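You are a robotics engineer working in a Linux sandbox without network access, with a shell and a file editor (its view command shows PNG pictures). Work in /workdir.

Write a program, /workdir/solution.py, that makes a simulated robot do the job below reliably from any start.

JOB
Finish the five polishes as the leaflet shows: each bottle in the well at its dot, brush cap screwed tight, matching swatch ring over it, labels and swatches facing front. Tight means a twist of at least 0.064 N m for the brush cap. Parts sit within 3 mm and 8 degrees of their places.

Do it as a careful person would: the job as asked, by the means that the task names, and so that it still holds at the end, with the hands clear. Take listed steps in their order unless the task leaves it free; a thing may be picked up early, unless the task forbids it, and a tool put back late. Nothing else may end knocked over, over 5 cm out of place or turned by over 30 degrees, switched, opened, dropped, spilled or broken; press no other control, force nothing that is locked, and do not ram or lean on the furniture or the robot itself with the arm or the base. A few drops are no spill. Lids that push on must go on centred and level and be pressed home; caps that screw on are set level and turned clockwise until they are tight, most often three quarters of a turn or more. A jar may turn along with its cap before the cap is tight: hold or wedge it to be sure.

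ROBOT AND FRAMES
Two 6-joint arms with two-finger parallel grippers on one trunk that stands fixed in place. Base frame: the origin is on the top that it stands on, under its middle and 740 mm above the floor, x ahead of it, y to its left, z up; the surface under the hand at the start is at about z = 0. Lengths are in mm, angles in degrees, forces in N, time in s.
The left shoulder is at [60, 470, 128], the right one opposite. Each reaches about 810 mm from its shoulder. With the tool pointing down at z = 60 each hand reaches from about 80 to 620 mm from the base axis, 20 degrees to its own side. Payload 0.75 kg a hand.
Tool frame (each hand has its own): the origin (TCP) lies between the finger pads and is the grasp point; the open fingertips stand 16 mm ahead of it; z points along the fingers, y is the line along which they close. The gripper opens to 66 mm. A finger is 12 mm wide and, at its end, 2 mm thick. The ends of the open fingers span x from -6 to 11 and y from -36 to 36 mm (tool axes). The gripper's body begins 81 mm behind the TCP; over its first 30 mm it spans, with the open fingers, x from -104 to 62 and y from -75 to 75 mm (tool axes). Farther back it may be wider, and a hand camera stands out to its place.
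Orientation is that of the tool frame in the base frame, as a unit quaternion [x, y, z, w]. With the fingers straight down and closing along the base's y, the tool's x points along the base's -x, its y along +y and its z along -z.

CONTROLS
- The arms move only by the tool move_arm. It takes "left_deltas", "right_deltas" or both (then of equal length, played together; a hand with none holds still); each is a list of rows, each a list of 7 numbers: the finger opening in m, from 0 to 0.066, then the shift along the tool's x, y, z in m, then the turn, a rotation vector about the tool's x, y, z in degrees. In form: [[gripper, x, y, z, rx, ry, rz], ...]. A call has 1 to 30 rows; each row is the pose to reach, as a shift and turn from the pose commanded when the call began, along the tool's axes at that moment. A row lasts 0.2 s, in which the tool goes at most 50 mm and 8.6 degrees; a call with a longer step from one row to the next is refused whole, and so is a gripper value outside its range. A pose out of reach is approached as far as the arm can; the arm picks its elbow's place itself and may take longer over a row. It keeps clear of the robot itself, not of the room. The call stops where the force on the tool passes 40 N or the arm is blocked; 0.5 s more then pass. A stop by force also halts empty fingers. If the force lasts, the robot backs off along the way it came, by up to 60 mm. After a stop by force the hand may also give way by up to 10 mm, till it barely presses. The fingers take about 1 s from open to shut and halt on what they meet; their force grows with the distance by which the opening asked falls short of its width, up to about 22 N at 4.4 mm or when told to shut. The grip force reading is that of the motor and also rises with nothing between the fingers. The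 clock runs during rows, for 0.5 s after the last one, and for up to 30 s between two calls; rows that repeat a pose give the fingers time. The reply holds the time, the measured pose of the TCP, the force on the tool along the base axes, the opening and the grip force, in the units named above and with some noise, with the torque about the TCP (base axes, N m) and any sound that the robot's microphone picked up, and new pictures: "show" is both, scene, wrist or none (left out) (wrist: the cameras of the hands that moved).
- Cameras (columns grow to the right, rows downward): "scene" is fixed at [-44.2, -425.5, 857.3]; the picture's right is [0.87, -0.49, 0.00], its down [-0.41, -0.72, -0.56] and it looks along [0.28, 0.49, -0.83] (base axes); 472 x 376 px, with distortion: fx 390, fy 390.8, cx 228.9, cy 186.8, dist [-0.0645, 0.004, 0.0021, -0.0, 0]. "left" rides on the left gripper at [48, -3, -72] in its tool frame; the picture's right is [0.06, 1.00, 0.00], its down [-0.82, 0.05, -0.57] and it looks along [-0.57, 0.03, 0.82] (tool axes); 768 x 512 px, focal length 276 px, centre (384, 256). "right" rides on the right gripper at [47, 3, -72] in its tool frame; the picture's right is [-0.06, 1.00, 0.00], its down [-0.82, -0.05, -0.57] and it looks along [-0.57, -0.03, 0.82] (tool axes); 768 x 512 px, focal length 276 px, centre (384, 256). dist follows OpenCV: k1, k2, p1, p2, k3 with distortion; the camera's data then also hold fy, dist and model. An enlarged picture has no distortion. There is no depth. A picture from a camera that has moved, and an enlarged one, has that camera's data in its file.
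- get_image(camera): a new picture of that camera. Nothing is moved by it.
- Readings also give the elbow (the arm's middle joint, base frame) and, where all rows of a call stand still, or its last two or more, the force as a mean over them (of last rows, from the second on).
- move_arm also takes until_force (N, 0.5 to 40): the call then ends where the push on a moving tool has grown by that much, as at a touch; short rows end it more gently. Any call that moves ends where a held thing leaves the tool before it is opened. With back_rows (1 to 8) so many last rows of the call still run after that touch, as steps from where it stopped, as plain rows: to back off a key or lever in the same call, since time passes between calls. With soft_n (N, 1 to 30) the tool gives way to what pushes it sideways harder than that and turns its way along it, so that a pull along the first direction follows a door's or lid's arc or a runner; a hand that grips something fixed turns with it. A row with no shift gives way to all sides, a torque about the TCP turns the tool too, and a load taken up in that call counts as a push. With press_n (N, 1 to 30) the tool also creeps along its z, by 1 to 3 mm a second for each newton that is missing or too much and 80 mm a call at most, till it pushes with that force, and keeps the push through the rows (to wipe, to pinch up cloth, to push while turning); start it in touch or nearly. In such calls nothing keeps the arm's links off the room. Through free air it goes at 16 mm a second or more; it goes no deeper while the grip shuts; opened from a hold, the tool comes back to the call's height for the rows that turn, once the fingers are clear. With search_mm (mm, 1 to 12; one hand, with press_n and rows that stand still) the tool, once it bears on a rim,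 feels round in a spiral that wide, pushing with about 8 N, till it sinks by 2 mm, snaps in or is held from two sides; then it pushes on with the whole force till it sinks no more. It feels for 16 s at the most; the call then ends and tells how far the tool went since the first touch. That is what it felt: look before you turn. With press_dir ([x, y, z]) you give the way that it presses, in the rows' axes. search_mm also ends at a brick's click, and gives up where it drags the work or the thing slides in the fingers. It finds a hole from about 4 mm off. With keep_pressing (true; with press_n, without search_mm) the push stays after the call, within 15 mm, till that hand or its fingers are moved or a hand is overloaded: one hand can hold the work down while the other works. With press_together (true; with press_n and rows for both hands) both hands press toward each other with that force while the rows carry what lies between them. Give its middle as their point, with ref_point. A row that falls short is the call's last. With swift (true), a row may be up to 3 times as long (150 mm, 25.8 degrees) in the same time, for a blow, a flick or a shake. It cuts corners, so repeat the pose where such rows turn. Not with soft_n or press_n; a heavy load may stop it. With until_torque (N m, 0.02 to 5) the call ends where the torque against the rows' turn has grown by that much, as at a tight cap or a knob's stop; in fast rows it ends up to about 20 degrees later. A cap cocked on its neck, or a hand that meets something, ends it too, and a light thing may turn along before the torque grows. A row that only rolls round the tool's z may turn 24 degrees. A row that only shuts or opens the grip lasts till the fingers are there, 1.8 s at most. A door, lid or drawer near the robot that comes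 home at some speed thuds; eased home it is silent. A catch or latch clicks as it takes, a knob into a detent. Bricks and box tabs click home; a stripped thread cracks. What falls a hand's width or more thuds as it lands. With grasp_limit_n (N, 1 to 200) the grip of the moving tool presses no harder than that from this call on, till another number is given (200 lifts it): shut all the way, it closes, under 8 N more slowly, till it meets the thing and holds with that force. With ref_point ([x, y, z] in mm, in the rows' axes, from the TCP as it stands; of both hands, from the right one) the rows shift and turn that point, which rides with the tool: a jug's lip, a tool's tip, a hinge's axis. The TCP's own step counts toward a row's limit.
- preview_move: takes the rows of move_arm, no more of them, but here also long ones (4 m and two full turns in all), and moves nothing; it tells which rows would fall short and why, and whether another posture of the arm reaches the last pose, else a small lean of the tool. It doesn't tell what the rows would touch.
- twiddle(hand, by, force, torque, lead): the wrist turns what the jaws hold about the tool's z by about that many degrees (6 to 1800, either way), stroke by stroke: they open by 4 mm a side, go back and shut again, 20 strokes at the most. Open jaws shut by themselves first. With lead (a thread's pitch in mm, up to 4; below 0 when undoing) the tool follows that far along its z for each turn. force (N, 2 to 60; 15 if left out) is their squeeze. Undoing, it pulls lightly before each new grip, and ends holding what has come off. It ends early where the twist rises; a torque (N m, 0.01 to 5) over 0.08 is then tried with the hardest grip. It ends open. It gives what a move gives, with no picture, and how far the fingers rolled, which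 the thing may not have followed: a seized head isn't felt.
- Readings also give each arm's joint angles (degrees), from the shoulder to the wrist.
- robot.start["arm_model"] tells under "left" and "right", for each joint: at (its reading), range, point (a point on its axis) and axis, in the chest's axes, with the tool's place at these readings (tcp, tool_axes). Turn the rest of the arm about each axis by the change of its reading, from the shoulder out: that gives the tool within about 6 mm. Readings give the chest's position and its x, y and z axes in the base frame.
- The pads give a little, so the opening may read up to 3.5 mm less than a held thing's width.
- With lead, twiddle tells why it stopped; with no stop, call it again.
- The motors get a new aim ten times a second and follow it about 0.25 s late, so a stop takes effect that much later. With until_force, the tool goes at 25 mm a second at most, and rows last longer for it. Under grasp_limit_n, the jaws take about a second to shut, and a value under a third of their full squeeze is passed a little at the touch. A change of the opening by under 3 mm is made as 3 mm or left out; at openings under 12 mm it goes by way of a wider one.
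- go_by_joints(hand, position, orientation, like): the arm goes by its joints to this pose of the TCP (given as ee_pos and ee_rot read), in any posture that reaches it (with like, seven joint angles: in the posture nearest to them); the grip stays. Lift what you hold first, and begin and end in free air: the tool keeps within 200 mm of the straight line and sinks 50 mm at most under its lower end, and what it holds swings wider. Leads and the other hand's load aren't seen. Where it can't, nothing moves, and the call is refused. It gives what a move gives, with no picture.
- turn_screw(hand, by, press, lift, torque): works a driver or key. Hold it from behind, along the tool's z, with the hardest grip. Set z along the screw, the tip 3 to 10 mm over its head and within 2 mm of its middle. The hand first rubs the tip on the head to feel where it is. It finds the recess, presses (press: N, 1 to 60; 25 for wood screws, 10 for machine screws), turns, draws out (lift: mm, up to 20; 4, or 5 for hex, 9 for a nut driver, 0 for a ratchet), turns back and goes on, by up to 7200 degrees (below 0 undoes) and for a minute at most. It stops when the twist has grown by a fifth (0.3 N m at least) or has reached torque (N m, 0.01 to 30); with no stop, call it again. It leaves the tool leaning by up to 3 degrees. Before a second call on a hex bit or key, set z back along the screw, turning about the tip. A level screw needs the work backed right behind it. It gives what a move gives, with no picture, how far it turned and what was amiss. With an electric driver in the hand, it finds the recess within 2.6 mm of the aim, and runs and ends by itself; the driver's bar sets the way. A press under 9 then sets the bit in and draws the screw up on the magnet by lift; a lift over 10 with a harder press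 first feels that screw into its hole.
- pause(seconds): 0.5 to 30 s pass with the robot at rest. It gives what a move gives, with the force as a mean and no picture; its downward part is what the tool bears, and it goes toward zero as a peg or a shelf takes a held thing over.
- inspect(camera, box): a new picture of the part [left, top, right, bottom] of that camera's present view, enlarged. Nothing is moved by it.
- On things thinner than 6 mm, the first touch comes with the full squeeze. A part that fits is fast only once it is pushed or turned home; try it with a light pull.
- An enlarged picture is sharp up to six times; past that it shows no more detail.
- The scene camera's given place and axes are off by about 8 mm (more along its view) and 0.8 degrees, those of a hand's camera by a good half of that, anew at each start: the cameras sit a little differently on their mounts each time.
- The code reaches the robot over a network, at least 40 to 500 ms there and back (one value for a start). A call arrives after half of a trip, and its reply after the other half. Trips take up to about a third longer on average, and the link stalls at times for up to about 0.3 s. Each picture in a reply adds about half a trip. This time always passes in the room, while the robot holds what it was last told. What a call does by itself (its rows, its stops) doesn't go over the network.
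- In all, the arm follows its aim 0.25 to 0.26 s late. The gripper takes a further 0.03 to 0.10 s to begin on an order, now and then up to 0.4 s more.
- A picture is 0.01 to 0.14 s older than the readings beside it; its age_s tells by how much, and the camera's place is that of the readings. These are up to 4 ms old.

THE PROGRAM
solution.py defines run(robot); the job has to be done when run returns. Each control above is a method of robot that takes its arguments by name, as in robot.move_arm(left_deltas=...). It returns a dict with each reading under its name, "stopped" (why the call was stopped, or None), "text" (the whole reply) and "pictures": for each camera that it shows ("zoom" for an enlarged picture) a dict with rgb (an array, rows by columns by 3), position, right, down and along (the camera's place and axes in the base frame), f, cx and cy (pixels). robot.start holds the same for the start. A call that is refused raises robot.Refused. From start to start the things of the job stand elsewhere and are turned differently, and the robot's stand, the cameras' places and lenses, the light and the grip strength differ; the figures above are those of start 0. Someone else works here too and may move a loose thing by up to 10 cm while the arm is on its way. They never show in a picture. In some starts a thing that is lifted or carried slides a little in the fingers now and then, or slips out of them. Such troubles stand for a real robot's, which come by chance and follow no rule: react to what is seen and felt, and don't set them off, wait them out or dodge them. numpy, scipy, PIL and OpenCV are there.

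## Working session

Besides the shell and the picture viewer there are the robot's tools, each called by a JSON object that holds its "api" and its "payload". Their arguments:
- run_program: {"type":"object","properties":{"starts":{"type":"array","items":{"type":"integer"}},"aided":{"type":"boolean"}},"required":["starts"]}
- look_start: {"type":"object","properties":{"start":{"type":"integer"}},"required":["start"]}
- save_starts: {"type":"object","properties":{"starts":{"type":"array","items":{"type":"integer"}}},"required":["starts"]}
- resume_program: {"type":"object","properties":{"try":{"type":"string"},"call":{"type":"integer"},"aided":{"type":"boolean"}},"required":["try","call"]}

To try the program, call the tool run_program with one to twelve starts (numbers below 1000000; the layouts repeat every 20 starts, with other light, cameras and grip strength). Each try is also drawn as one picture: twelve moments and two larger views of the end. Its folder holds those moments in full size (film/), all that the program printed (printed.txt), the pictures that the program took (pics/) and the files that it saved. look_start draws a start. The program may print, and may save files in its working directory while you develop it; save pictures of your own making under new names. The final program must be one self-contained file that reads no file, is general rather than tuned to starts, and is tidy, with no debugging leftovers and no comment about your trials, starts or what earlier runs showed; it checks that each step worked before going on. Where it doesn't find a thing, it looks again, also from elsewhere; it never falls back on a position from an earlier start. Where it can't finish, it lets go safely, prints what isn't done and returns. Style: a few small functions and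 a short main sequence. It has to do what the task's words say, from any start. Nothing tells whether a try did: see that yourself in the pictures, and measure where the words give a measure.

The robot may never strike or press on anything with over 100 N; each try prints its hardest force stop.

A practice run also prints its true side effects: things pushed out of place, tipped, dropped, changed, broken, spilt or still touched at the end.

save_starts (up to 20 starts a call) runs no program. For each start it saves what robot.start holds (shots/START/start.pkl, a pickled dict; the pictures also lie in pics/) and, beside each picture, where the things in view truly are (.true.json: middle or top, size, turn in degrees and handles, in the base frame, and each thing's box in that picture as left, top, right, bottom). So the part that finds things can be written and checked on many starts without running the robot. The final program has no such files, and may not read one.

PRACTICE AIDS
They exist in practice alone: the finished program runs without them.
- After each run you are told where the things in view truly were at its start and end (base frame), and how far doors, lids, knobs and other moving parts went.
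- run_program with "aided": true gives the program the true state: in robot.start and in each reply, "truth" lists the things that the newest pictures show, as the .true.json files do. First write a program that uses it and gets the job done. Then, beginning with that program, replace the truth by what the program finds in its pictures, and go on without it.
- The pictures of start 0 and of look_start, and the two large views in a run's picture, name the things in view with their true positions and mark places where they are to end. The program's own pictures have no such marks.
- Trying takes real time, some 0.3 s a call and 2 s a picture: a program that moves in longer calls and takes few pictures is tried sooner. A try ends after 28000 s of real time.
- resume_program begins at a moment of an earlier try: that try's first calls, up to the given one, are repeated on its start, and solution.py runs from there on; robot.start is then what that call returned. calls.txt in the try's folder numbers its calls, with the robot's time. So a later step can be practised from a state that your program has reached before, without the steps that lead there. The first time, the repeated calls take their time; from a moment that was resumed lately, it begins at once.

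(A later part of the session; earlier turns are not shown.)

```bash
cd /workdir && cat build.sh && wc -l src/*.py && cat src/a_shapes.py
```

```text
#!/bin/bash
cd /workdir
if [ "$1" = final ]; then cat src/[a-e]_*.py | grep -v '#DBG' > solution.py; else cat src/[a-e]_*.py src/z_dbg.py > solution.py; fi
python3 -m py_compile solution.py
  240 src/a_shapes.py
  239 src/b_vision.py
  267 src/c_arm.py
  297 src/d_bench.py
  396 src/e_job.py
   43 src/z_dbg.py
 1482 total
"""Finishes five nail polishes: bottles into the rack, brush caps screwed on, swatch rings over them.

Poses are 4 x 4 matrices in the base frame; lengths are in mm and angles in degrees.
"""
import copy
from functools import cache

import cv2
import numpy as np
from numpy.linalg import inv, norm
from scipy.optimize import least_squares
from scipy.spatial.transform import Rotation


# ---------------------------------------------------------------- geometry

def frame(at=(0, 0, 0), turn=(0, 0, 0)):
    pose = np.eye(4)
    pose[:3, :3] = cv2.Rodrigues(np.radians(np.array(turn, float)))[0]
    pose[:3, 3] = at
    return pose


def spin(angle):
    return frame(turn=(0, 0, angle))


def raised(pose, height):
    return frame((0, 0, height)) @ pose


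def put(pose, points):
    return np.asarray(points, float) @ pose[:3, :3].T + pose[:3, 3]


def turn_of(pose):
    return Rotation.from_matrix(pose[:3, :3]).as_rotvec(degrees=True)


def offset(a, b):
    """Shift and turn that lead from pose a to pose b, in a's axes."""
    step = inv(a) @ b
    return np.r_[step[:3, 3], turn_of(step)]


def yaw_of(pose):
    return np.degrees(np.arctan2(pose[1, 0] - pose[0, 1], pose[0, 0] + pose[1, 1]))


def tilt_of(pose):
    return np.degrees(np.arccos(np.clip(pose[2, 2], -1, 1)))


def level(pose):
    """The pose set upright on the spot."""
    return frame(pose[:3, 3], (0, 0, yaw_of(pose)))


def on_table(pose):
    return raised(level(pose), -pose[2, 3])


def grid(*axes):
    return np.stack(np.meshgrid(*axes, indexing="ij"), -1).reshape(-1, len(axes)).astype(float)


def span(reach, step):
    return np.arange(-(reach // step), reach // step + 1) * step


# ---------------------------------------------------------------- shapes
# Edges are rows of point and direction, in the thing's own frame. Its front is at -y.

BOARD, HOLDER = 6, 38


def hoop(radius, z, count=24, at=(0, 0)):
    angle = np.arange(count) * 2 * np.pi / count
    x, y, zero = np.cos(angle), np.sin(angle), np.zeros(count)
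    return np.c_[at[0] + radius * x, at[1] + radius * y, np.add(z, zero), -y, x, zero]


def line(a, b, count):
    a, step = np.array(a, float), np.subtract(b, a)
    return np.c_[a + np.linspace(.1, .9, count)[:, None] * step, np.tile(step / norm(step), (count, 1))]


def oblong(x, y, z, count, at=(0, 0)):
    corners = np.array([[-x, -y, z], [x, -y, z], [x, y, z], [-x, y, z]]) + [*at, 0]
    return np.vstack([line(corners[i - 1], corners[i], count[i % 2]) for i in range(4)])


def rounded_square(half, z):
    corner = hoop(5, z, 12, (half - 5, half - 5))[:4, :3]
    return np.vstack([put(spin(angle), corner) for angle in (0, 90, 180, 270)])


def outline(corners, eye, count):
    """Edges spread evenly along the silhouette of a convex body."""
    rays = corners - eye
    ahead = rays.mean(0) / norm(rays.mean(0))
    across = np.cross(ahead, (.3, .5, .8))
    flat = rays @ np.c_[across, np.cross(ahead, across)] / (rays @ ahead)[:, None]
    hull = cv2.convexHull(flat.astype("f4") * 1000, returnPoints=False).ravel()
    hull = np.r_[hull, hull[0]]
    way = np.r_[0, np.cumsum(norm(np.diff(flat[hull], axis=0), axis=1))]
    index, share = np.divmod(np.interp((np.arange(count) + .5) * way[-1] / count, way, range(len(way))), 1)
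    index = index.astype(int)
    steps = np.diff(corners[hull], axis=0)[index]
    return np.c_[corners[hull][index] + steps * share[:, None], steps / norm(steps, axis=1)[:, None]]


def near_side(edges, eye):
    return edges[((eye - edges[:, :3])[:, :2] * edges[:, :2]).sum(1) > 0]


def standing(height):
    return frame((0, 0, height))


def lying(height):
    return frame((0, 0, height), (90, 0, 0))


# A shape lists where its colour shows (painted), how it may rest (stances, the usual ones first) and how it is held:
# the spot on the pads that meets its axis, the height of the fingertips, and the tool's turns and leans.


class Bottle:
    name, width, height, neck = "bottle", 30, 36, 47
    body = np.vstack([rounded_square(*ring) for ring in ((12.55, 0), (14.8, 1.8), (14.8, 34.6), (13.5, 36))])
    solids = body, hoop(6.5, (neck, height) * 6, 12)[:, :3]
    corners = np.vstack(solids)
    painted = hoop(11, height, 12)[:, :3]
    middle, yaws = (0, 0, 26), np.arange(0, 90, 10)
    stances, usual = (standing(BOARD), lying(18), standing(21), lying(36)), 1
    pad, tips, turns, leans, lying_leans = (3, 0, 6), 18, np.arange(0, 360, 90), (0, 10, 20), (-42, 45, 52)
    label = grid((-8, -4, 0, 4, 8), [-15.2], (17, 20, 23, 26, 29, 31))

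    @staticmethod
    def edges(eye):
        return np.vstack([outline(Bottle.body, eye, 60), hoop(6.08, Bottle.neck), hoop(4.37, Bottle.neck),
                          near_side(hoop(6.08, Bottle.height), eye)])


class Cap:
    name, width, height, brush = "cap", 18, 34, 28
    body = np.vstack([hoop(*ring, 32)[:, :3] for ring in ((9, 0), (9, 31.6), (7.2, height))])
    solids = body, hoop(2.5, (-brush, 0) * 4, 8)[:, :3]
    corners = np.vstack(solids)
    painted = grid((-3, 3), (-3, 3), (12, 22, 32))
    middle, yaws = (0, 0, 22), [0]
    stances, usual = (standing(HOLDER), lying(BOARD + 8), lying(30), lying(HOLDER + 9)), 2
    pad, tips, turns, leans, lying_leans = (3, 0, 6), 9, np.arange(0, 360, 15), (15, 25, 35, 45, 55), (55, 65, 75)

    @staticmethod
    def edges(eye):
        top = [hoop(7.2, Cap.height, 32)] if eye[2] > Cap.height + 10 else []
        return np.vstack([outline(Cap.body, eye, 56), *top])


class LyingCap(Cap):
    """The stem tells which way it points."""
    stem = np.vstack([hoop(1.4, -15, 12), hoop(1.4, -3, 12)])[:, :3]

    @staticmethod
    def edges(eye):
        return np.vstack([Cap.edges(eye), outline(LyingCap.stem, eye, 20)])


class HeldCap(Cap):
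    """The brush tells how it sits in the fingers."""
    tuft = np.vstack([hoop(*ring, 16)[:, :3] for ring in ((2.05, -16), (2.5, -23.5), (.9, -28.3))])

    @staticmethod
    def edges(eye):
        tuft = outline(HeldCap.tuft, eye, 30)
        return np.vstack([outline(Cap.body, eye, 130), hoop(7.2, Cap.height, 32),
                          tuft[tuft[:, 2] < -9 * (eye[2] + 15) / norm(eye[:2]) - 1]])


class Ring:
    name, width, height = "ring", 27, 9
    swatch = np.vstack([hoop(size, 0)[:, [0, 2, 1]] * (7.8, 1, 12.5) + (0, y, 11.8)
                        for y, size in ((-12.8, 1), (-15.9, 1), (-17.2, .42))])
    solids = np.vstack([hoop(13.5, 0), hoop(13.5, height)])[:, :3], swatch
    corners = np.vstack(solids)
    painted = grid((-3, 0, 3), [-14.8], (13, 17, 20))
    middle, yaws = (0, -15, 14), np.arange(0, 360, 10)
    stances, usual = (standing(BOARD), standing(21)), 1
    pad, tips, turns, leans, lying_leans = (4, 0, 12), 1.5, (75, 90, 105, 255, 270, 285), (0, 10, 20), ()

    @staticmethod
    def edges(eye):
        return np.vstack([hoop(13.5, Ring.height, 36), hoop(9.75, Ring.height, 36),
                          near_side(hoop(13.5, 0), eye), outline(Ring.swatch, eye, 28)])


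class Rack:
    half, floor = np.array([150, 38.4, 21]), 9.3
    colours = ("red", "yellow", "teal", "purple", "pink")
    dots, wells = grid(span(116, 58), [-24.6], [21]), grid(span(116, 58), [6.4], [floor])
    top = np.vstack([hoop(8.7, 21, 24, dot[:2]) for dot in dots] + [oblong(*half, (8, 30))]
                    + [oblong(15.85, 15.85, 21, (6, 6), well[:2]) for well in wells])

    @staticmethod
    def edges(eye):
        return Rack.top


class Fingers:
    """The gripper, in the tool frame."""
    tip, open = 16, 66

    @staticmethod
    def corners(gap):
        """One finger's outline: up its inner edge, across its tip and down its ridge."""
        return np.array([[-10.4, 2.3, -14], [-.83, 0, 16], [9.08, 0, 15.9], [9.08, 1.38, 15.9],
                         [13.16, 9.84, -4.1]]) + (0, gap / 2, 0)

    @staticmethod
    def edges(eye):
        pairs = [Fingers.corners(Fingers.open) * (1, side, 1) for side in (1, -1)]
        return np.vstack([line(c[i], c[i + 1], 14) for c in pairs for i in (0, 1, 3)])

    @staticmethod
    @cache
    def bulk(gap):
        """Points on the outside of the fingers, the body and the cameras."""
        back = np.array([0, 6, 13, 20, 30, 45, 60])
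        fingers = [np.c_[-.8 - .32 * back + x * (9.9 + .52 * back), side * (gap / 2 + y * (1.4 + .42 * back)), 16 - back]
                   for x in (0, .5, 1) for y in (0, 1) for side in (1, -1)]
        return np.vstack(fingers + [grid((40, 62), (-10, 10), (-62, -85)), grid((-28, 28), span(75, 25), (-81, -111)),
                                    grid((-60, -85, -110), span(32, 32), (-109, -153)), hoop(40, -190, 8)[:, :3]])

    @staticmethod
    def shadow(gap):
        """Points round all that one finger hides from the hand's camera."""
        root = np.array([[-34, 8, -88], [-34, 90, -88], [17, 20, -24], [12, 90, -34]]) + (0, gap / 2, 0)
        return np.vstack([Fingers.corners(gap), root])
```

```bash
cd /workdir && cat src/b_vision.py
```

```text
# ---------------------------------------------------------------- vision

# Hue, its tolerance, and least saturation.
PAINTS = {"red": (358, 11, .55), "yellow": (49, 10, .5), "teal": (178, 20, .35), "purple": (274, 20, .35),
          "pink": (330, 16, .25), "gold": (33, 15, .42)}
STANDING, LOOSE = (3, 3, 3, .5, .5, 4), (3, 3, 3, 3, 3, 4)


class View:
    """A picture with the pose of its camera. It keeps track of which of its pixels have a clear sight."""

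    def __init__(self, picture, camera, zoom=1):
        self.rgb, self.zoom = picture["rgb"], zoom
        self.image = cv2.GaussianBlur(self.rgb.astype("f4"), (0, 0), .7)
        self.camera, self.focal = camera, picture["f"]
        self.centre = np.array([picture["cx"], picture["cy"]], float)
        self.hsv = cv2.cvtColor(self.image / 255, cv2.COLOR_RGB2HSV)
        self.clear = np.zeros(self.image.shape[:2], "f4")
        self.clear[3:-3, 3:-3] = 1
        coarse = cv2.GaussianBlur(self.rgb.astype("f4"), (0, 0), .7 * zoom)
        dx, dy = (cv2.Sobel(coarse, -1, *order) * zoom / 8 for order in ((1, 0), (0, 1)))
        slopes = np.dstack([(dx * dx - dy * dy).sum(2), 2 * (dx * dy).sum(2)])
        self.grain = cv2.GaussianBlur(slopes / ((dx * dx + dy * dy).sum(2)[..., None] + 20), (0, 0), zoom)

    def pixels(self, points):
        seen = (points - self.camera[:3, 3]) @ self.camera[:3, :3]
        return seen[..., :2] / np.maximum(seen[..., 2:], 1) * self.focal + self.centre

    def at_height(self, pixel, z):
        ray = self.camera[:3, :3] @ np.r_[(pixel - self.centre) / self.focal, 1]
        return self.camera[:3, 3] + ray * (z - self.camera[2, 3]) / min(ray[2], -1e-3)

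    def scale(self, point):
        """Pixels per mm at that point."""
        return self.focal / max((point - self.camera[:3, 3]) @ self.camera[:3, 2], 1)

    def eye(self, pose):
        return put(inv(pose), self.camera[:3, 3])

    def without(self, solids):
        """The view less what these convex bodies cover."""
        view = copy.copy(self)
        view.clear = self.clear.copy()
        for corners in solids:
            hull = cv2.convexHull(np.clip(self.pixels(corners), -9000, 9000).astype("i4"))
            cv2.fillConvexPoly(view.clear, hull, 0)
            cv2.polylines(view.clear, [hull], True, 0, int(2 + 3 * self.zoom))
        return view

    def height_over(self, base, point):
        """How high a point lies that is right above the base point. Errors in the depth of either drop out."""
        eye = self.camera[:3, 3]
        ray = point - eye
        return eye[2] + ray[2] * ((base - eye)[:2] @ ray[:2]) / (ray[:2] @ ray[:2]) - base[2]

    def paint(self, colour):
        hue, saturation, value = cv2.split(self.hsv)
        if colour == "white":
            return ((saturation < .3) & (value > .35)).astype("f4")
        aim, tolerance, least = PAINTS[colour]
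        return ((abs((hue - aim + 180) % 360 - 180) < tolerance) & (saturation > least) & (value > .08)).astype("f4")

    def trace(self, pose, edges):
        """Where the edges fall in the picture, and their normals there."""
        spots = self.pixels(put(pose, edges[:, :3]))
        along = self.pixels(put(pose, edges[:, :3] + .1 * edges[:, 3:])) - spots
        return spots, along[:, ::-1] * (1, -1) / (norm(along, axis=1)[:, None] + 1e-9)


def sample(image, spots):
    spots = np.clip(spots, -9, 9999).astype("f4")
    found = cv2.remap(image, spots.reshape(-1, *spots.shape[-2:]), None, cv2.INTER_LINEAR)
    return found.reshape(spots.shape[:-1] + image.shape[2:])


def visible_edges(view, shape, pose, floor):
    edges = shape.edges(view.eye(pose))
    return edges[put(pose, edges[:, :3])[:, 2] > floor]


def match(view, shape, poses, shifts, paint=None, floor=-np.inf, least=.6):
    """Of all these poses, each shifted in all these ways, the one whose edges and colour suit the picture best."""
    best, best_pose = -1, poses[0]
    for pose in poses:
        edges = visible_edges(view, shape, pose, floor)
        x, y = view.trace(pose, edges)[1].T
        spots = view.pixels(put(pose, edges[:, :3]) + shifts[:, None])
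        clear = sample(view.clear, spots)
        scores = ((sample(view.grain, spots) * np.c_[x * x - y * y, 2 * x * y]).sum(2) * clear).sum(1)
        scores /= np.maximum(clear.sum(1), min(least * len(edges), 45))
        if paint is not None:
            scores += .3 * sample(paint, view.pixels(put(pose, shape.painted) + shifts[:, None])).mean(1)
        if scores.max() > best:
            best, best_pose = scores.max(), frame(shifts[scores.argmax()]) @ pose
    return best_pose


def nearest_edges(view, spots, normals, reach):
    """How far along each normal the picture has an edge, and whether it has one."""
    steps = span(reach + 1, .5)
    colours = sample(view.image, spots[:, None] + steps[:, None] * normals[:, None])
    slope = norm(colours[:, 2:] - colours[:, :-2], axis=2)
    before, here, after = slope[:, :-2], slope[:, 1:-1], slope[:, 2:]
    peaks = np.where((here >= before) & (here > after) & (here > 4), np.sqrt(here), 0)
    pick = np.arange(len(spots)), (peaks * np.exp(-(steps[2:-2] / reach) ** 2)).argmax(1)
    fine = (after - before)[pick] / np.maximum(2 * (2 * here - before - after)[pick], 1e-6)
    return steps[2:-2][pick[1]] + .5 * np.clip(fine, -.5, .5), peaks[pick] > 0


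def refine(view, shape, pose, slack, floor=-np.inf, start=4, least=.6, axes=None):
    """Fits the pose to edges up to start pixels away, within the slack (shift and turn in its own or the given axes).

    Gives the pose and the share of its edges that the picture bears out; less if under the least share is in sight.
    """
    first, turned = pose, np.kron(np.eye(2), np.eye(3) if axes is None else axes[:3, :3].T @ pose[:3, :3])
    stiffness = turned.T / np.square(slack) @ turned
    for reach in np.geomspace(start * view.zoom, 1.25 + .25 * view.zoom, int(start + view.zoom)):
        edges = visible_edges(view, shape, pose, floor)
        spots, normals = view.trace(pose, edges)
        clear = sample(view.clear, spots) > .5
        misses, found = nearest_edges(view, spots, normals, reach)
        into_camera = inv(view.camera) @ pose
        seen = put(into_camera, edges[:, :3])
        pull = np.c_[normals, -(normals * (spots - view.centre)).sum(1) / view.focal] * view.focal
        pull = pull / np.maximum(seen[:, 2:], 1) @ into_camera[:3, :3]
        slopes = np.c_[pull, np.radians(np.cross(edges[:, :3], pull))]
        step, gone = np.zeros(6), offset(first, pose)
        for _ in range(4):
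            weighted = slopes.T * (clear * found / (1 + (2 * (misses - slopes @ step) / reach) ** 2) ** 2)
            step = np.linalg.solve(weighted @ slopes + stiffness, weighted @ misses - stiffness @ gone)
        pose = pose @ frame(step[:3], step[3:])
    borne_out = clear & found & (abs(misses - slopes @ step) < .55 + .25 * view.zoom)
    return pose, borne_out.sum() / max(clear.sum(), least * len(edges), 1)


def patches(view, paint, z, apart):
    """The middles of the patches of a paint, as points at height z; the broadest come first."""
    depth = cv2.distanceTransform((paint * view.clear).astype("u1"), cv2.DIST_L2, 3)
    depth = cv2.GaussianBlur(depth, (0, 0), 1)
    points = []
    for _ in range(25):
        _, deepest, _, pixel = cv2.minMaxLoc(depth)
        point = view.at_height(pixel, z)
        if deepest < 1:
            break
        cv2.circle(depth, pixel, int(max(apart * view.scale(point), 1.5 * deepest + 3)), 0, -1)
        if deepest > view.scale(point) and norm((point - view.camera[:3, 3])[:2]) < 1.6 * (view.camera[2, 3] - z):
            points.append(point)
    return points


def painted_share(view, shape, pose, paint):
    spots = view.pixels(put(pose, shape.painted))
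    clear = sample(view.clear, spots)
    return (sample(paint, spots) * clear).sum() / max(clear.sum(), len(spots) / 4)


def face_swatch(view, pose, paint):
    """The ring's pose turned so that its swatch covers most of the paint."""
    def covered(angle):
        hull = cv2.convexHull(view.pixels(put(pose @ spin(angle), Ring.swatch)).astype("f4"))[:, 0]
        inside = hull.mean(0) + np.array([.5, .7, .85])[:, None, None] * (hull - hull.mean(0))
        return ((sample(paint, inside) - .4) * sample(view.clear, inside)).mean()

    angles = span(40, 2)
    scores = np.array([covered(angle) for angle in angles])
    return pose @ spin(angles[scores >= scores.max() - .03].mean())


def track(view, shape, colour, poses, reach, slack=STANDING, floor=-np.inf, least=.6):
    """The part's pose within reach of one of these, and how well it fits (0 to 1). With no colour, edges alone count."""
    if tilt_of(poses[0]) > 45:
        shape, slack = LyingCap if shape is Cap else shape, LOOSE
    paint = view.paint(colour) if colour else None
    step = max(2.5 * view.zoom / view.scale(poses[0][:3, 3]), reach / 14)
    pose = match(view, shape, poses, grid(span(reach, step), span(reach, step), [0]), paint, floor)
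    pose, fit = refine(view, shape, pose, slack, floor, least=least)
    if shape is Ring and colour:
        pose, fit = refine(view, shape, face_swatch(view, pose, paint), (*slack[:5], 1.5), floor, 2, least)
    DBG.fit(view, shape, pose, fit, floor)  #DBG
    return pose, fit * min(1, painted_share(view, shape, pose, paint) / .6) if colour else fit


def spot(view, shape, colour, stance):
    """All parts of that shape and colour that the view shows in this stance, as (pose, fit), the best first."""
    middle = put(stance, shape.middle)
    yaw_sets = [shape.yaws] if tilt_of(stance) < 1 else np.arange(0, 360, 10).reshape(2, -1)
    found = []
    for point in patches(view, view.paint(colour), middle[2], .8 * shape.width)[:10]:
        for yaws in yaw_sets:
            poses = [frame(point, (0, 0, yaw)) @ frame(-middle) @ stance for yaw in yaws]
            found.append(track(view, shape, colour, poses, 8 if shape is Ring else 18))
    return sorted(found, key=lambda hit: -hit[1])


def spot_rack(view):
    """The rack's pose from its row of dots, and how well it fits. The view's camera may be well off."""
    blobs = [patches(view, view.paint(colour), Rack.half[2], 10)[:6] for colour in Rack.colours]
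    rows = []
    for i, j in [(i, j) for i in range(5) for j in range(i + 1, 5)]:
        for a, b in [(a, b) for a in blobs[i] for b in blobs[j] if 46 < norm(b - a) / (j - i) < 70]:
            expected = [a + (b - a) * (k - i) / (j - i) for k in range(5)]
            row = {k: p for k in range(5) for p in blobs[k] if norm(p - expected[k]) < 7}
            if len(row) >= 3 and not any(str(row) == str(other) for other in rows):
                rows.append(row)
    fits = [fit_dots(view, row) for row in sorted(rows, key=len, reverse=True)[:4]]
    return max(fits, key=lambda hit: hit[1], default=(None, 0))


def fit_dots(view, row):
    dots, points = Rack.dots[list(row)], np.array(list(row.values()))
    x, y, _ = points[-1] - points[0]
    turned = spin(np.degrees(np.arctan2(y, x)))
    guess = frame((points - put(turned, dots)).mean(0)) @ turned
    slack = np.array([30, 30, 12, 3, 3, 10])
    step = least_squares(lambda s: np.r_[(view.pixels(put(guess @ frame(s[:3], s[3:]), dots))
                                          - view.pixels(points)).ravel(), s / slack], np.zeros(6)).x
    return refine(view, Rack, guess @ frame(step[:3], step[3:]), slack, start=6)


def spot_fingers(views, mount):
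    """The open fingers' pose in the frame that the mount is given in. They are what stays dark in all views."""
    brightest = np.max([view.rgb for view in views], axis=0)
    lens = {"f": views[0].focal, "cx": views[0].centre[0], "cy": views[0].centre[1]}
    dark = np.where(brightest.max(2, keepdims=True) < .55 * np.median(brightest[:200].max(2)), 0, [200] * 3)
    shifts = grid(span(14, 1), span(12, 1), span(18, 1.5))
    pose = match(View({"rgb": dark, **lens}, mount), Fingers, [np.eye(4)], shifts)
    return refine(View({"rgb": brightest, **lens}, mount), Fingers, pose, (5, 5, 5, .3, .3, .3))[0]


def label_share(view, pose):
    """How white the bottle's front is where the label belongs; 0 if the view doesn't show that face."""
    eye = view.eye(pose) - Bottle.label.mean(0)
    spots = view.pixels(put(pose, Bottle.label))
    if -eye[1] < .2 * norm(eye) or sample(view.clear, spots).mean() < .8:
        return 0
    return sample(view.paint("white"), spots).mean()
```

```bash
cd /workdir && cat src/c_arm.py
```

```text
# ---------------------------------------------------------------- arms

DOWN = frame(turn=(0, 180, 0))
WIDE_OPEN = Fingers.bulk(Fingers.open)


class Trouble(Exception):
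    """A step has not gone as it should."""


def camera_of(picture):
    pose = frame(picture["position"])
    pose[:3, :3] = Rotation.from_matrix(np.c_[picture["right"], picture["down"], picture["along"]]).as_matrix()
    return pose


class Chain:
    """An arm's links. Joints: swing, upper arm from the vertical, elbow, forearm roll, wrist bend, tool roll."""
    low, high = np.array([-150, -60, 15, -150, 14, -168]), np.array([150, 79, 162, 150, 121, 168])

    def __init__(self, start, side):
        model = start["arm_model"][side]
        shoulder, elbow, wrist = np.array(model["point"])[[1, 3, 5]]
        self.shoulder = shoulder + start["chest position"]
        self.upper, self.fore, self.hand = norm(np.diff([shoulder, elbow, wrist, model["tcp"]], axis=0), axis=1)

    def pose(self, q):
        return (frame(self.shoulder, (0, 0, q[0])) @ frame(turn=(0, q[1], 0)) @ frame((0, 0, self.upper), (0, q[2], 0))
                @ frame((0, 0, self.fore), (0, 0, q[3])) @ frame(turn=(0, q[4], 0))
                @ frame((0, 0, self.hand), (0, 0, q[5])))

    def joints(self, pose):
        x, y, z = put(pose, (0, 0, -self.hand)) - self.shoulder
        cosine = (x * x + y * y + z * z - self.upper ** 2 - self.fore ** 2) / (2 * self.upper * self.fore)
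        bend = np.arccos(np.clip(cosine, -1, 1))
        lean = np.arctan2(np.hypot(x, y), z) - np.arctan2(self.fore * np.sin(bend), self.upper + self.fore * np.cos(bend))
        arm = np.degrees([np.arctan2(y, x), lean, bend])
        m = (spin(arm[0]) @ frame(turn=(0, arm[1] + arm[2], 0)))[:3, :3].T @ pose[:3, :3]
        return np.r_[arm, np.degrees([np.arctan2(m[1, 2], m[0, 2]), np.arccos(np.clip(m[2, 2], -1, 1)),
                                      np.arctan2(m[2, 1], -m[2, 0])])]

    def play(self, q):
        """How far each joint sags below its aim, and the dead band that friction adds either way."""
        x, y, _ = self.pose(q)[:3, 3] - self.shoulder
        out = np.hypot(x, y) / 500
        return np.array([0, -.95 * out, -.75 * out, 0, 0, 0]), np.array([.11, .8 * out, .42, .19, .26, .1])


class Arm:
    """One arm with its camera. Its poses are true ones: the errors found by calibrate are taken out."""

    def __init__(self, robot, side, headroom):
        self.robot, self.side, self.sign, self.headroom = robot, side, 1 if side == "left" else -1, headroom
        self.chain = Chain(robot.start, side)
        self.errors, self.stand = np.zeros(6), np.eye(4)
        self.opening, self.held, self.hold = Fingers.open, None, None
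        self.read(robot.start)
        aim = self.chain.pose(self.q + self.chain.play(self.q)[0])
        self.aim = self.chain.joints(frame(aim[:3, 3], 5 * np.round(turn_of(aim @ DOWN) / 5)) @ DOWN)
        self.trim = np.zeros((2, 6))
        picture = robot.start["pictures"][side]
        self.given_mount = self.mount = inv(self.chain.pose(self.q)) @ camera_of(picture)
        self.lens = View(picture, np.eye(4))

    def read(self, reply):
        pose = frame(reply[self.side + "_ee_pos"])
        pose[:3, :3] = Rotation.from_quat(reply[self.side + "_ee_rot"]).as_matrix()
        self.q, self.gap, self.reply = self.chain.joints(pose), reply[self.side + "_finger_gap"], reply

    @property
    def pose(self):
        return self.posed(self.q)

    @property
    def carried(self):
        """The pose of the part in the fingers."""
        return self.pose @ inv(self.hold)

    @property
    def load(self):
        return put(inv(self.hold), self.held.shape.corners) if self.held else np.zeros((0, 3))

    def posed(self, q):
        return self.stand @ self.chain.pose(q + self.errors)

    def joints(self, pose):
        return self.chain.joints(inv(self.stand) @ pose) - self.errors

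    def leeway(self, pose):
        """Degrees left to the nearest joint limit; below 0 the pose is out of reach."""
        q = self.joints(pose)
        return min((q - Chain.low).min(), (Chain.high - q).min())

    def within_reach(self, pose):
        """The pose, its tool leaning toward the shoulder by as much as the arm needs to get there."""
        x, y, _ = pose[:3, 3] - self.chain.shoulder
        for lean in range(60):
            leaning = frame(pose[:3, 3], lean * np.array([y, -x, 0]) / np.hypot(x, y)) @ frame(-pose[:3, 3]) @ pose
            if self.joints(leaning)[2] >= Chain.low[2]:
                return leaning
        return pose

    def aloft(self, pose, load):
        """The pose raised till hand and load pass over everything on the table."""
        return raised(pose, max(0, self.headroom() - put(pose, np.vstack([WIDE_OPEN, load]))[:, 2].min()))

    def upright(self, pose, load):
        """The pose over the same spot with the tool pointing down and its roll at the middle of its range."""
        x, y, _ = pose[:3, 3] - self.chain.shoulder
        return self.within_reach(self.aloft(frame(pose[:3, 3], (0, 0, np.degrees(np.arctan2(y, x)))) @ DOWN, load))

    def route(self, a, b, step=30):
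        """Poses along the straight way from a to b, turning whichever way the wrist allows; None if neither does."""
        turn = b @ inv(a)
        yaw, shift = yaw_of(turn), b[:3, 3] - a[:3, 3]
        lean = turn_of(spin(-yaw) @ turn)
        for yaw in (yaw, yaw - np.copysign(360, yaw)):
            count = int(max(norm(shift) / step, np.hypot(yaw, norm(lean)) / 6.5)) + 1
            poses = [frame(a[:3, 3] + t * shift, (0, 0, t * yaw)) @ frame(turn=t * lean) @ frame(-a[:3, 3]) @ a
                     for t in np.arange(count + 1) / count]
            jumps = abs(np.diff([self.joints(pose) for pose in poses], axis=0)).max()
            if jumps < 30 and min(map(self.leeway, poses[1:])) > min(self.leeway(a), 0) - 6:
                return poses[1:]
        return None

    def journey(self, a, b, load):
        """Poses that lead up from a, across and down to b; None if there is no such way."""
        start, end = (self.within_reach(self.aloft(pose, load)) for pose in (a, b))
        for via in ([], [start], [end], [start, end]):
            stops = [a, start, *(self.upright(pose, load) for pose in via), end, b]
            legs = [self.route(p, q) for p, q in zip(stops, stops[1:]) if abs(offset(p, q)).max() > .01]
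            if None not in legs:
                return sum(legs, [])
        return None

    def travel(self, goal):
        poses = self.journey(self.pose, goal, self.load)
        if poses is None:
            raise Trouble(f"the {self.side} arm finds no way to {goal[:3, 3].round()}")
        self.follow(poses)

    def shift(self, goal, step=30, touching=False):
        """Straight to the goal."""
        self.follow(self.route(self.pose, goal, step) or [], touching)

    def follow(self, poses, touching=False):
        """Takes the tool through the poses, aiming past each by the joints' sag and friction.

        What the joints still lack at the end of a free move trims the next moves in that direction.
        """
        for first in range(0, len(poses), 26):
            before, q, lag, aims, rising = self.q, self.q, self.aim - self.q, [], np.zeros(6, int)
            for pose in poses[first:first + 26]:
                goal = self.joints(pose)
                sag, band = self.chain.play(goal)
                rising = np.where(abs(goal - q) > .02, goal > q, rising)
                needed = sag + band * (2 * rising - 1) + self.trim[rising, range(6)]
                q, lag = goal, lag + np.clip(abs(goal - q) / .12, 0, 1) * (needed - lag)
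                aims.append(q + lag)
            aim = self.aim  #DBG
            self.send(aims)
            DBG.move(self, before, aim, aims, q, touching)  #DBG
            if self.reply["stopped"]:
                self.aim = self.q
                raise Trouble(self.reply["stopped"])
            if not touching:
                self.trim[rising, range(6)] += .45 * np.clip(q - self.q, -.5, .5) * (abs(q - before) > .1)
                self.trim = np.clip(self.trim, -.8, .8)

    def send(self, aims):
        start, steps = self.chain.pose(self.aim), [np.zeros(6)]
        for self.aim in aims:
            step = offset(start, self.chain.pose(self.aim))
            if norm(step[3:] - steps[-1][3:]) > 8.4 or norm(step[:3] - steps[-1][:3]) > 49:
                steps.append((step + steps[-1]) / 2)
            steps.append(step)
        self.play_rows(steps[1:])

    def play_rows(self, steps, **options):
        rows = [[self.opening / 1000, *(float(x) / 1000 for x in step[:3]), *map(float, step[3:])] for step in steps]
        self.read(self.robot.move_arm(**{self.side + "_deltas": rows}, **options))

    def settle(self, goal, within, point=(0, 0, 0)):
        """Moves to the goal, a few times if need be, till that point of the tool is this close to its place."""
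        for attempt in range(5):
            miss = put(goal, point) - put(self.pose, point)
            if norm(miss[:2]) < within and abs(miss[2]) < 2.5 * within and norm(offset(goal, self.pose)[3:]) < 1:
                break
            self.shift(goal, 8)
        DBG.note('settle', attempt, put(goal, point) - put(self.pose, point))  #DBG

    def steer(self, point, target):
        """The turns of the shoulder and of the wrist that take this point of the tool to the target."""
        def miss(turns):
            return np.r_[put(self.posed(self.q + (0, turns[0], 0, *turns[1:], 0)), point) - target, .2 * turns[1:]]

        turns = least_squares(miss, np.zeros(3)).x
        return np.array([0, turns[0], 0, 0, 0, 0]), np.array([0, 0, 0, *turns[1:], 0])

    def dip(self, point, target, beyond):
        """Lowers that point of the tool through the target.

        The wrist lines it up and the shoulder alone lets it down, since the big joints move in jerks.
        """
        for attempt in range(4):
            shoulder, wrist = self.steer(point, target)
            if norm((put(self.posed(self.q + shoulder), point) - target)[:2]) < .35:
                break
            self.follow([self.posed(self.q + wrist)])
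        shoulder = self.steer(point, target)[0]  #DBG
        DBG.note('lined up', attempt, (put(self.posed(self.q + shoulder), point) - target)[:2], 'over', (put(self.pose, point) - target)[2])  #DBG
        shoulder = self.steer(point, target - (0, 0, beyond))[0]
        self.follow([self.posed(self.q + shoulder * share) for share in (.4, .7, 1)], touching=True)

    def roll(self, angle, step, **options):
        """Turns the last joint alone. Gives the twist against a clockwise turn, in N m."""
        count = int(abs(angle) / step) + 1
        self.play_rows([(0, 0, 0, 0, 0, angle * (k + 1) / count) for k in range(count)], **options)
        self.aim = self.q if self.reply["stopped"] else self.aim + (0, 0, 0, 0, 0, angle)
        return self.reply[self.side + "_torque"][2]

    def grip(self, opening, force=200):
        self.opening = opening
        self.play_rows(np.zeros((2, 6)), grasp_limit_n=force)
        if self.reply["stopped"]:
            self.aim = self.q

    def look(self, at=None, zoom=1):
        """A view from the hand's camera. Given points, it is enlarged round them, up to this zoom."""
        if at is None:
            picture = self.robot.get_image(camera=self.side)["pictures"][self.side]
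        else:
            size = np.array(self.lens.rgb.shape[1::-1])
            pixels = self.lens.pixels(put(inv(self.pose @ self.mount), np.atleast_2d(at)))
            zoom = np.clip(min(size / (np.ptp(pixels, axis=0) + 30)), 1.1, zoom)
            half = size / zoom / 2
            middle = np.clip((pixels.min(0) + pixels.max(0)) / 2, half, size - half)
            box = [int(edge) for edge in (*(middle - half), *(middle + half))]
            picture = self.robot.inspect(camera=self.side, box=box)["pictures"]["zoom"]
        self.q = self.chain.joints(camera_of(picture) @ inv(self.given_mount))
        view = View(picture, self.pose @ self.mount, zoom)
        view = view.without(put(self.pose, Fingers.shadow(self.gap) * (1, side, 1)) for side in (1, -1))
        DBG.view(self, view, picture)  #DBG
        return view

    def calibrate(self, sightings):
        """Finds the camera's true mount and the joints' errors from (joints, view, rack's pose) sightings.

        Gives the rack's pose.
        """
        self.mount = inv(spot_fingers([view for _, view, _ in sightings], self.given_mount)) @ self.given_mount
        seen = [(q, inv(view.camera) @ rack) for q, view, rack in sightings if rack is not None]
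        rack = on_table(self.chain.pose(seen[0][0]) @ self.mount @ seen[0][1])
        slack = np.r_[1, 1, 1, 3, 3, 3, 40, 40, 3, .5, .5, 10, .4, .4, .8, .2, .2, .2]

        def misfit(x):
            mount, place = self.mount @ frame(x[12:15], x[15:]), rack @ frame(x[6:9], x[9:12])
            misses = [offset(self.chain.pose(q + x[:6]) @ mount, place @ inv(in_view)) for q, in_view in seen]
            return np.r_[(np.array(misses) / (.5, .5, .5, .15, .15, .15)).ravel(), x / slack]

        x = least_squares(misfit, np.zeros(18), loss="soft_l1", f_scale=2).x
        DBG.note('misfit', np.sqrt((misfit(x)[:-18].reshape(-1, 6) ** 2).mean(1)))  #DBG
        self.errors, place = x[:6], rack @ frame(x[6:9], x[9:12])
        self.stand, self.mount = on_table(place) @ inv(place), self.mount @ frame(x[12:15], x[15:])
        return on_table(place)
```

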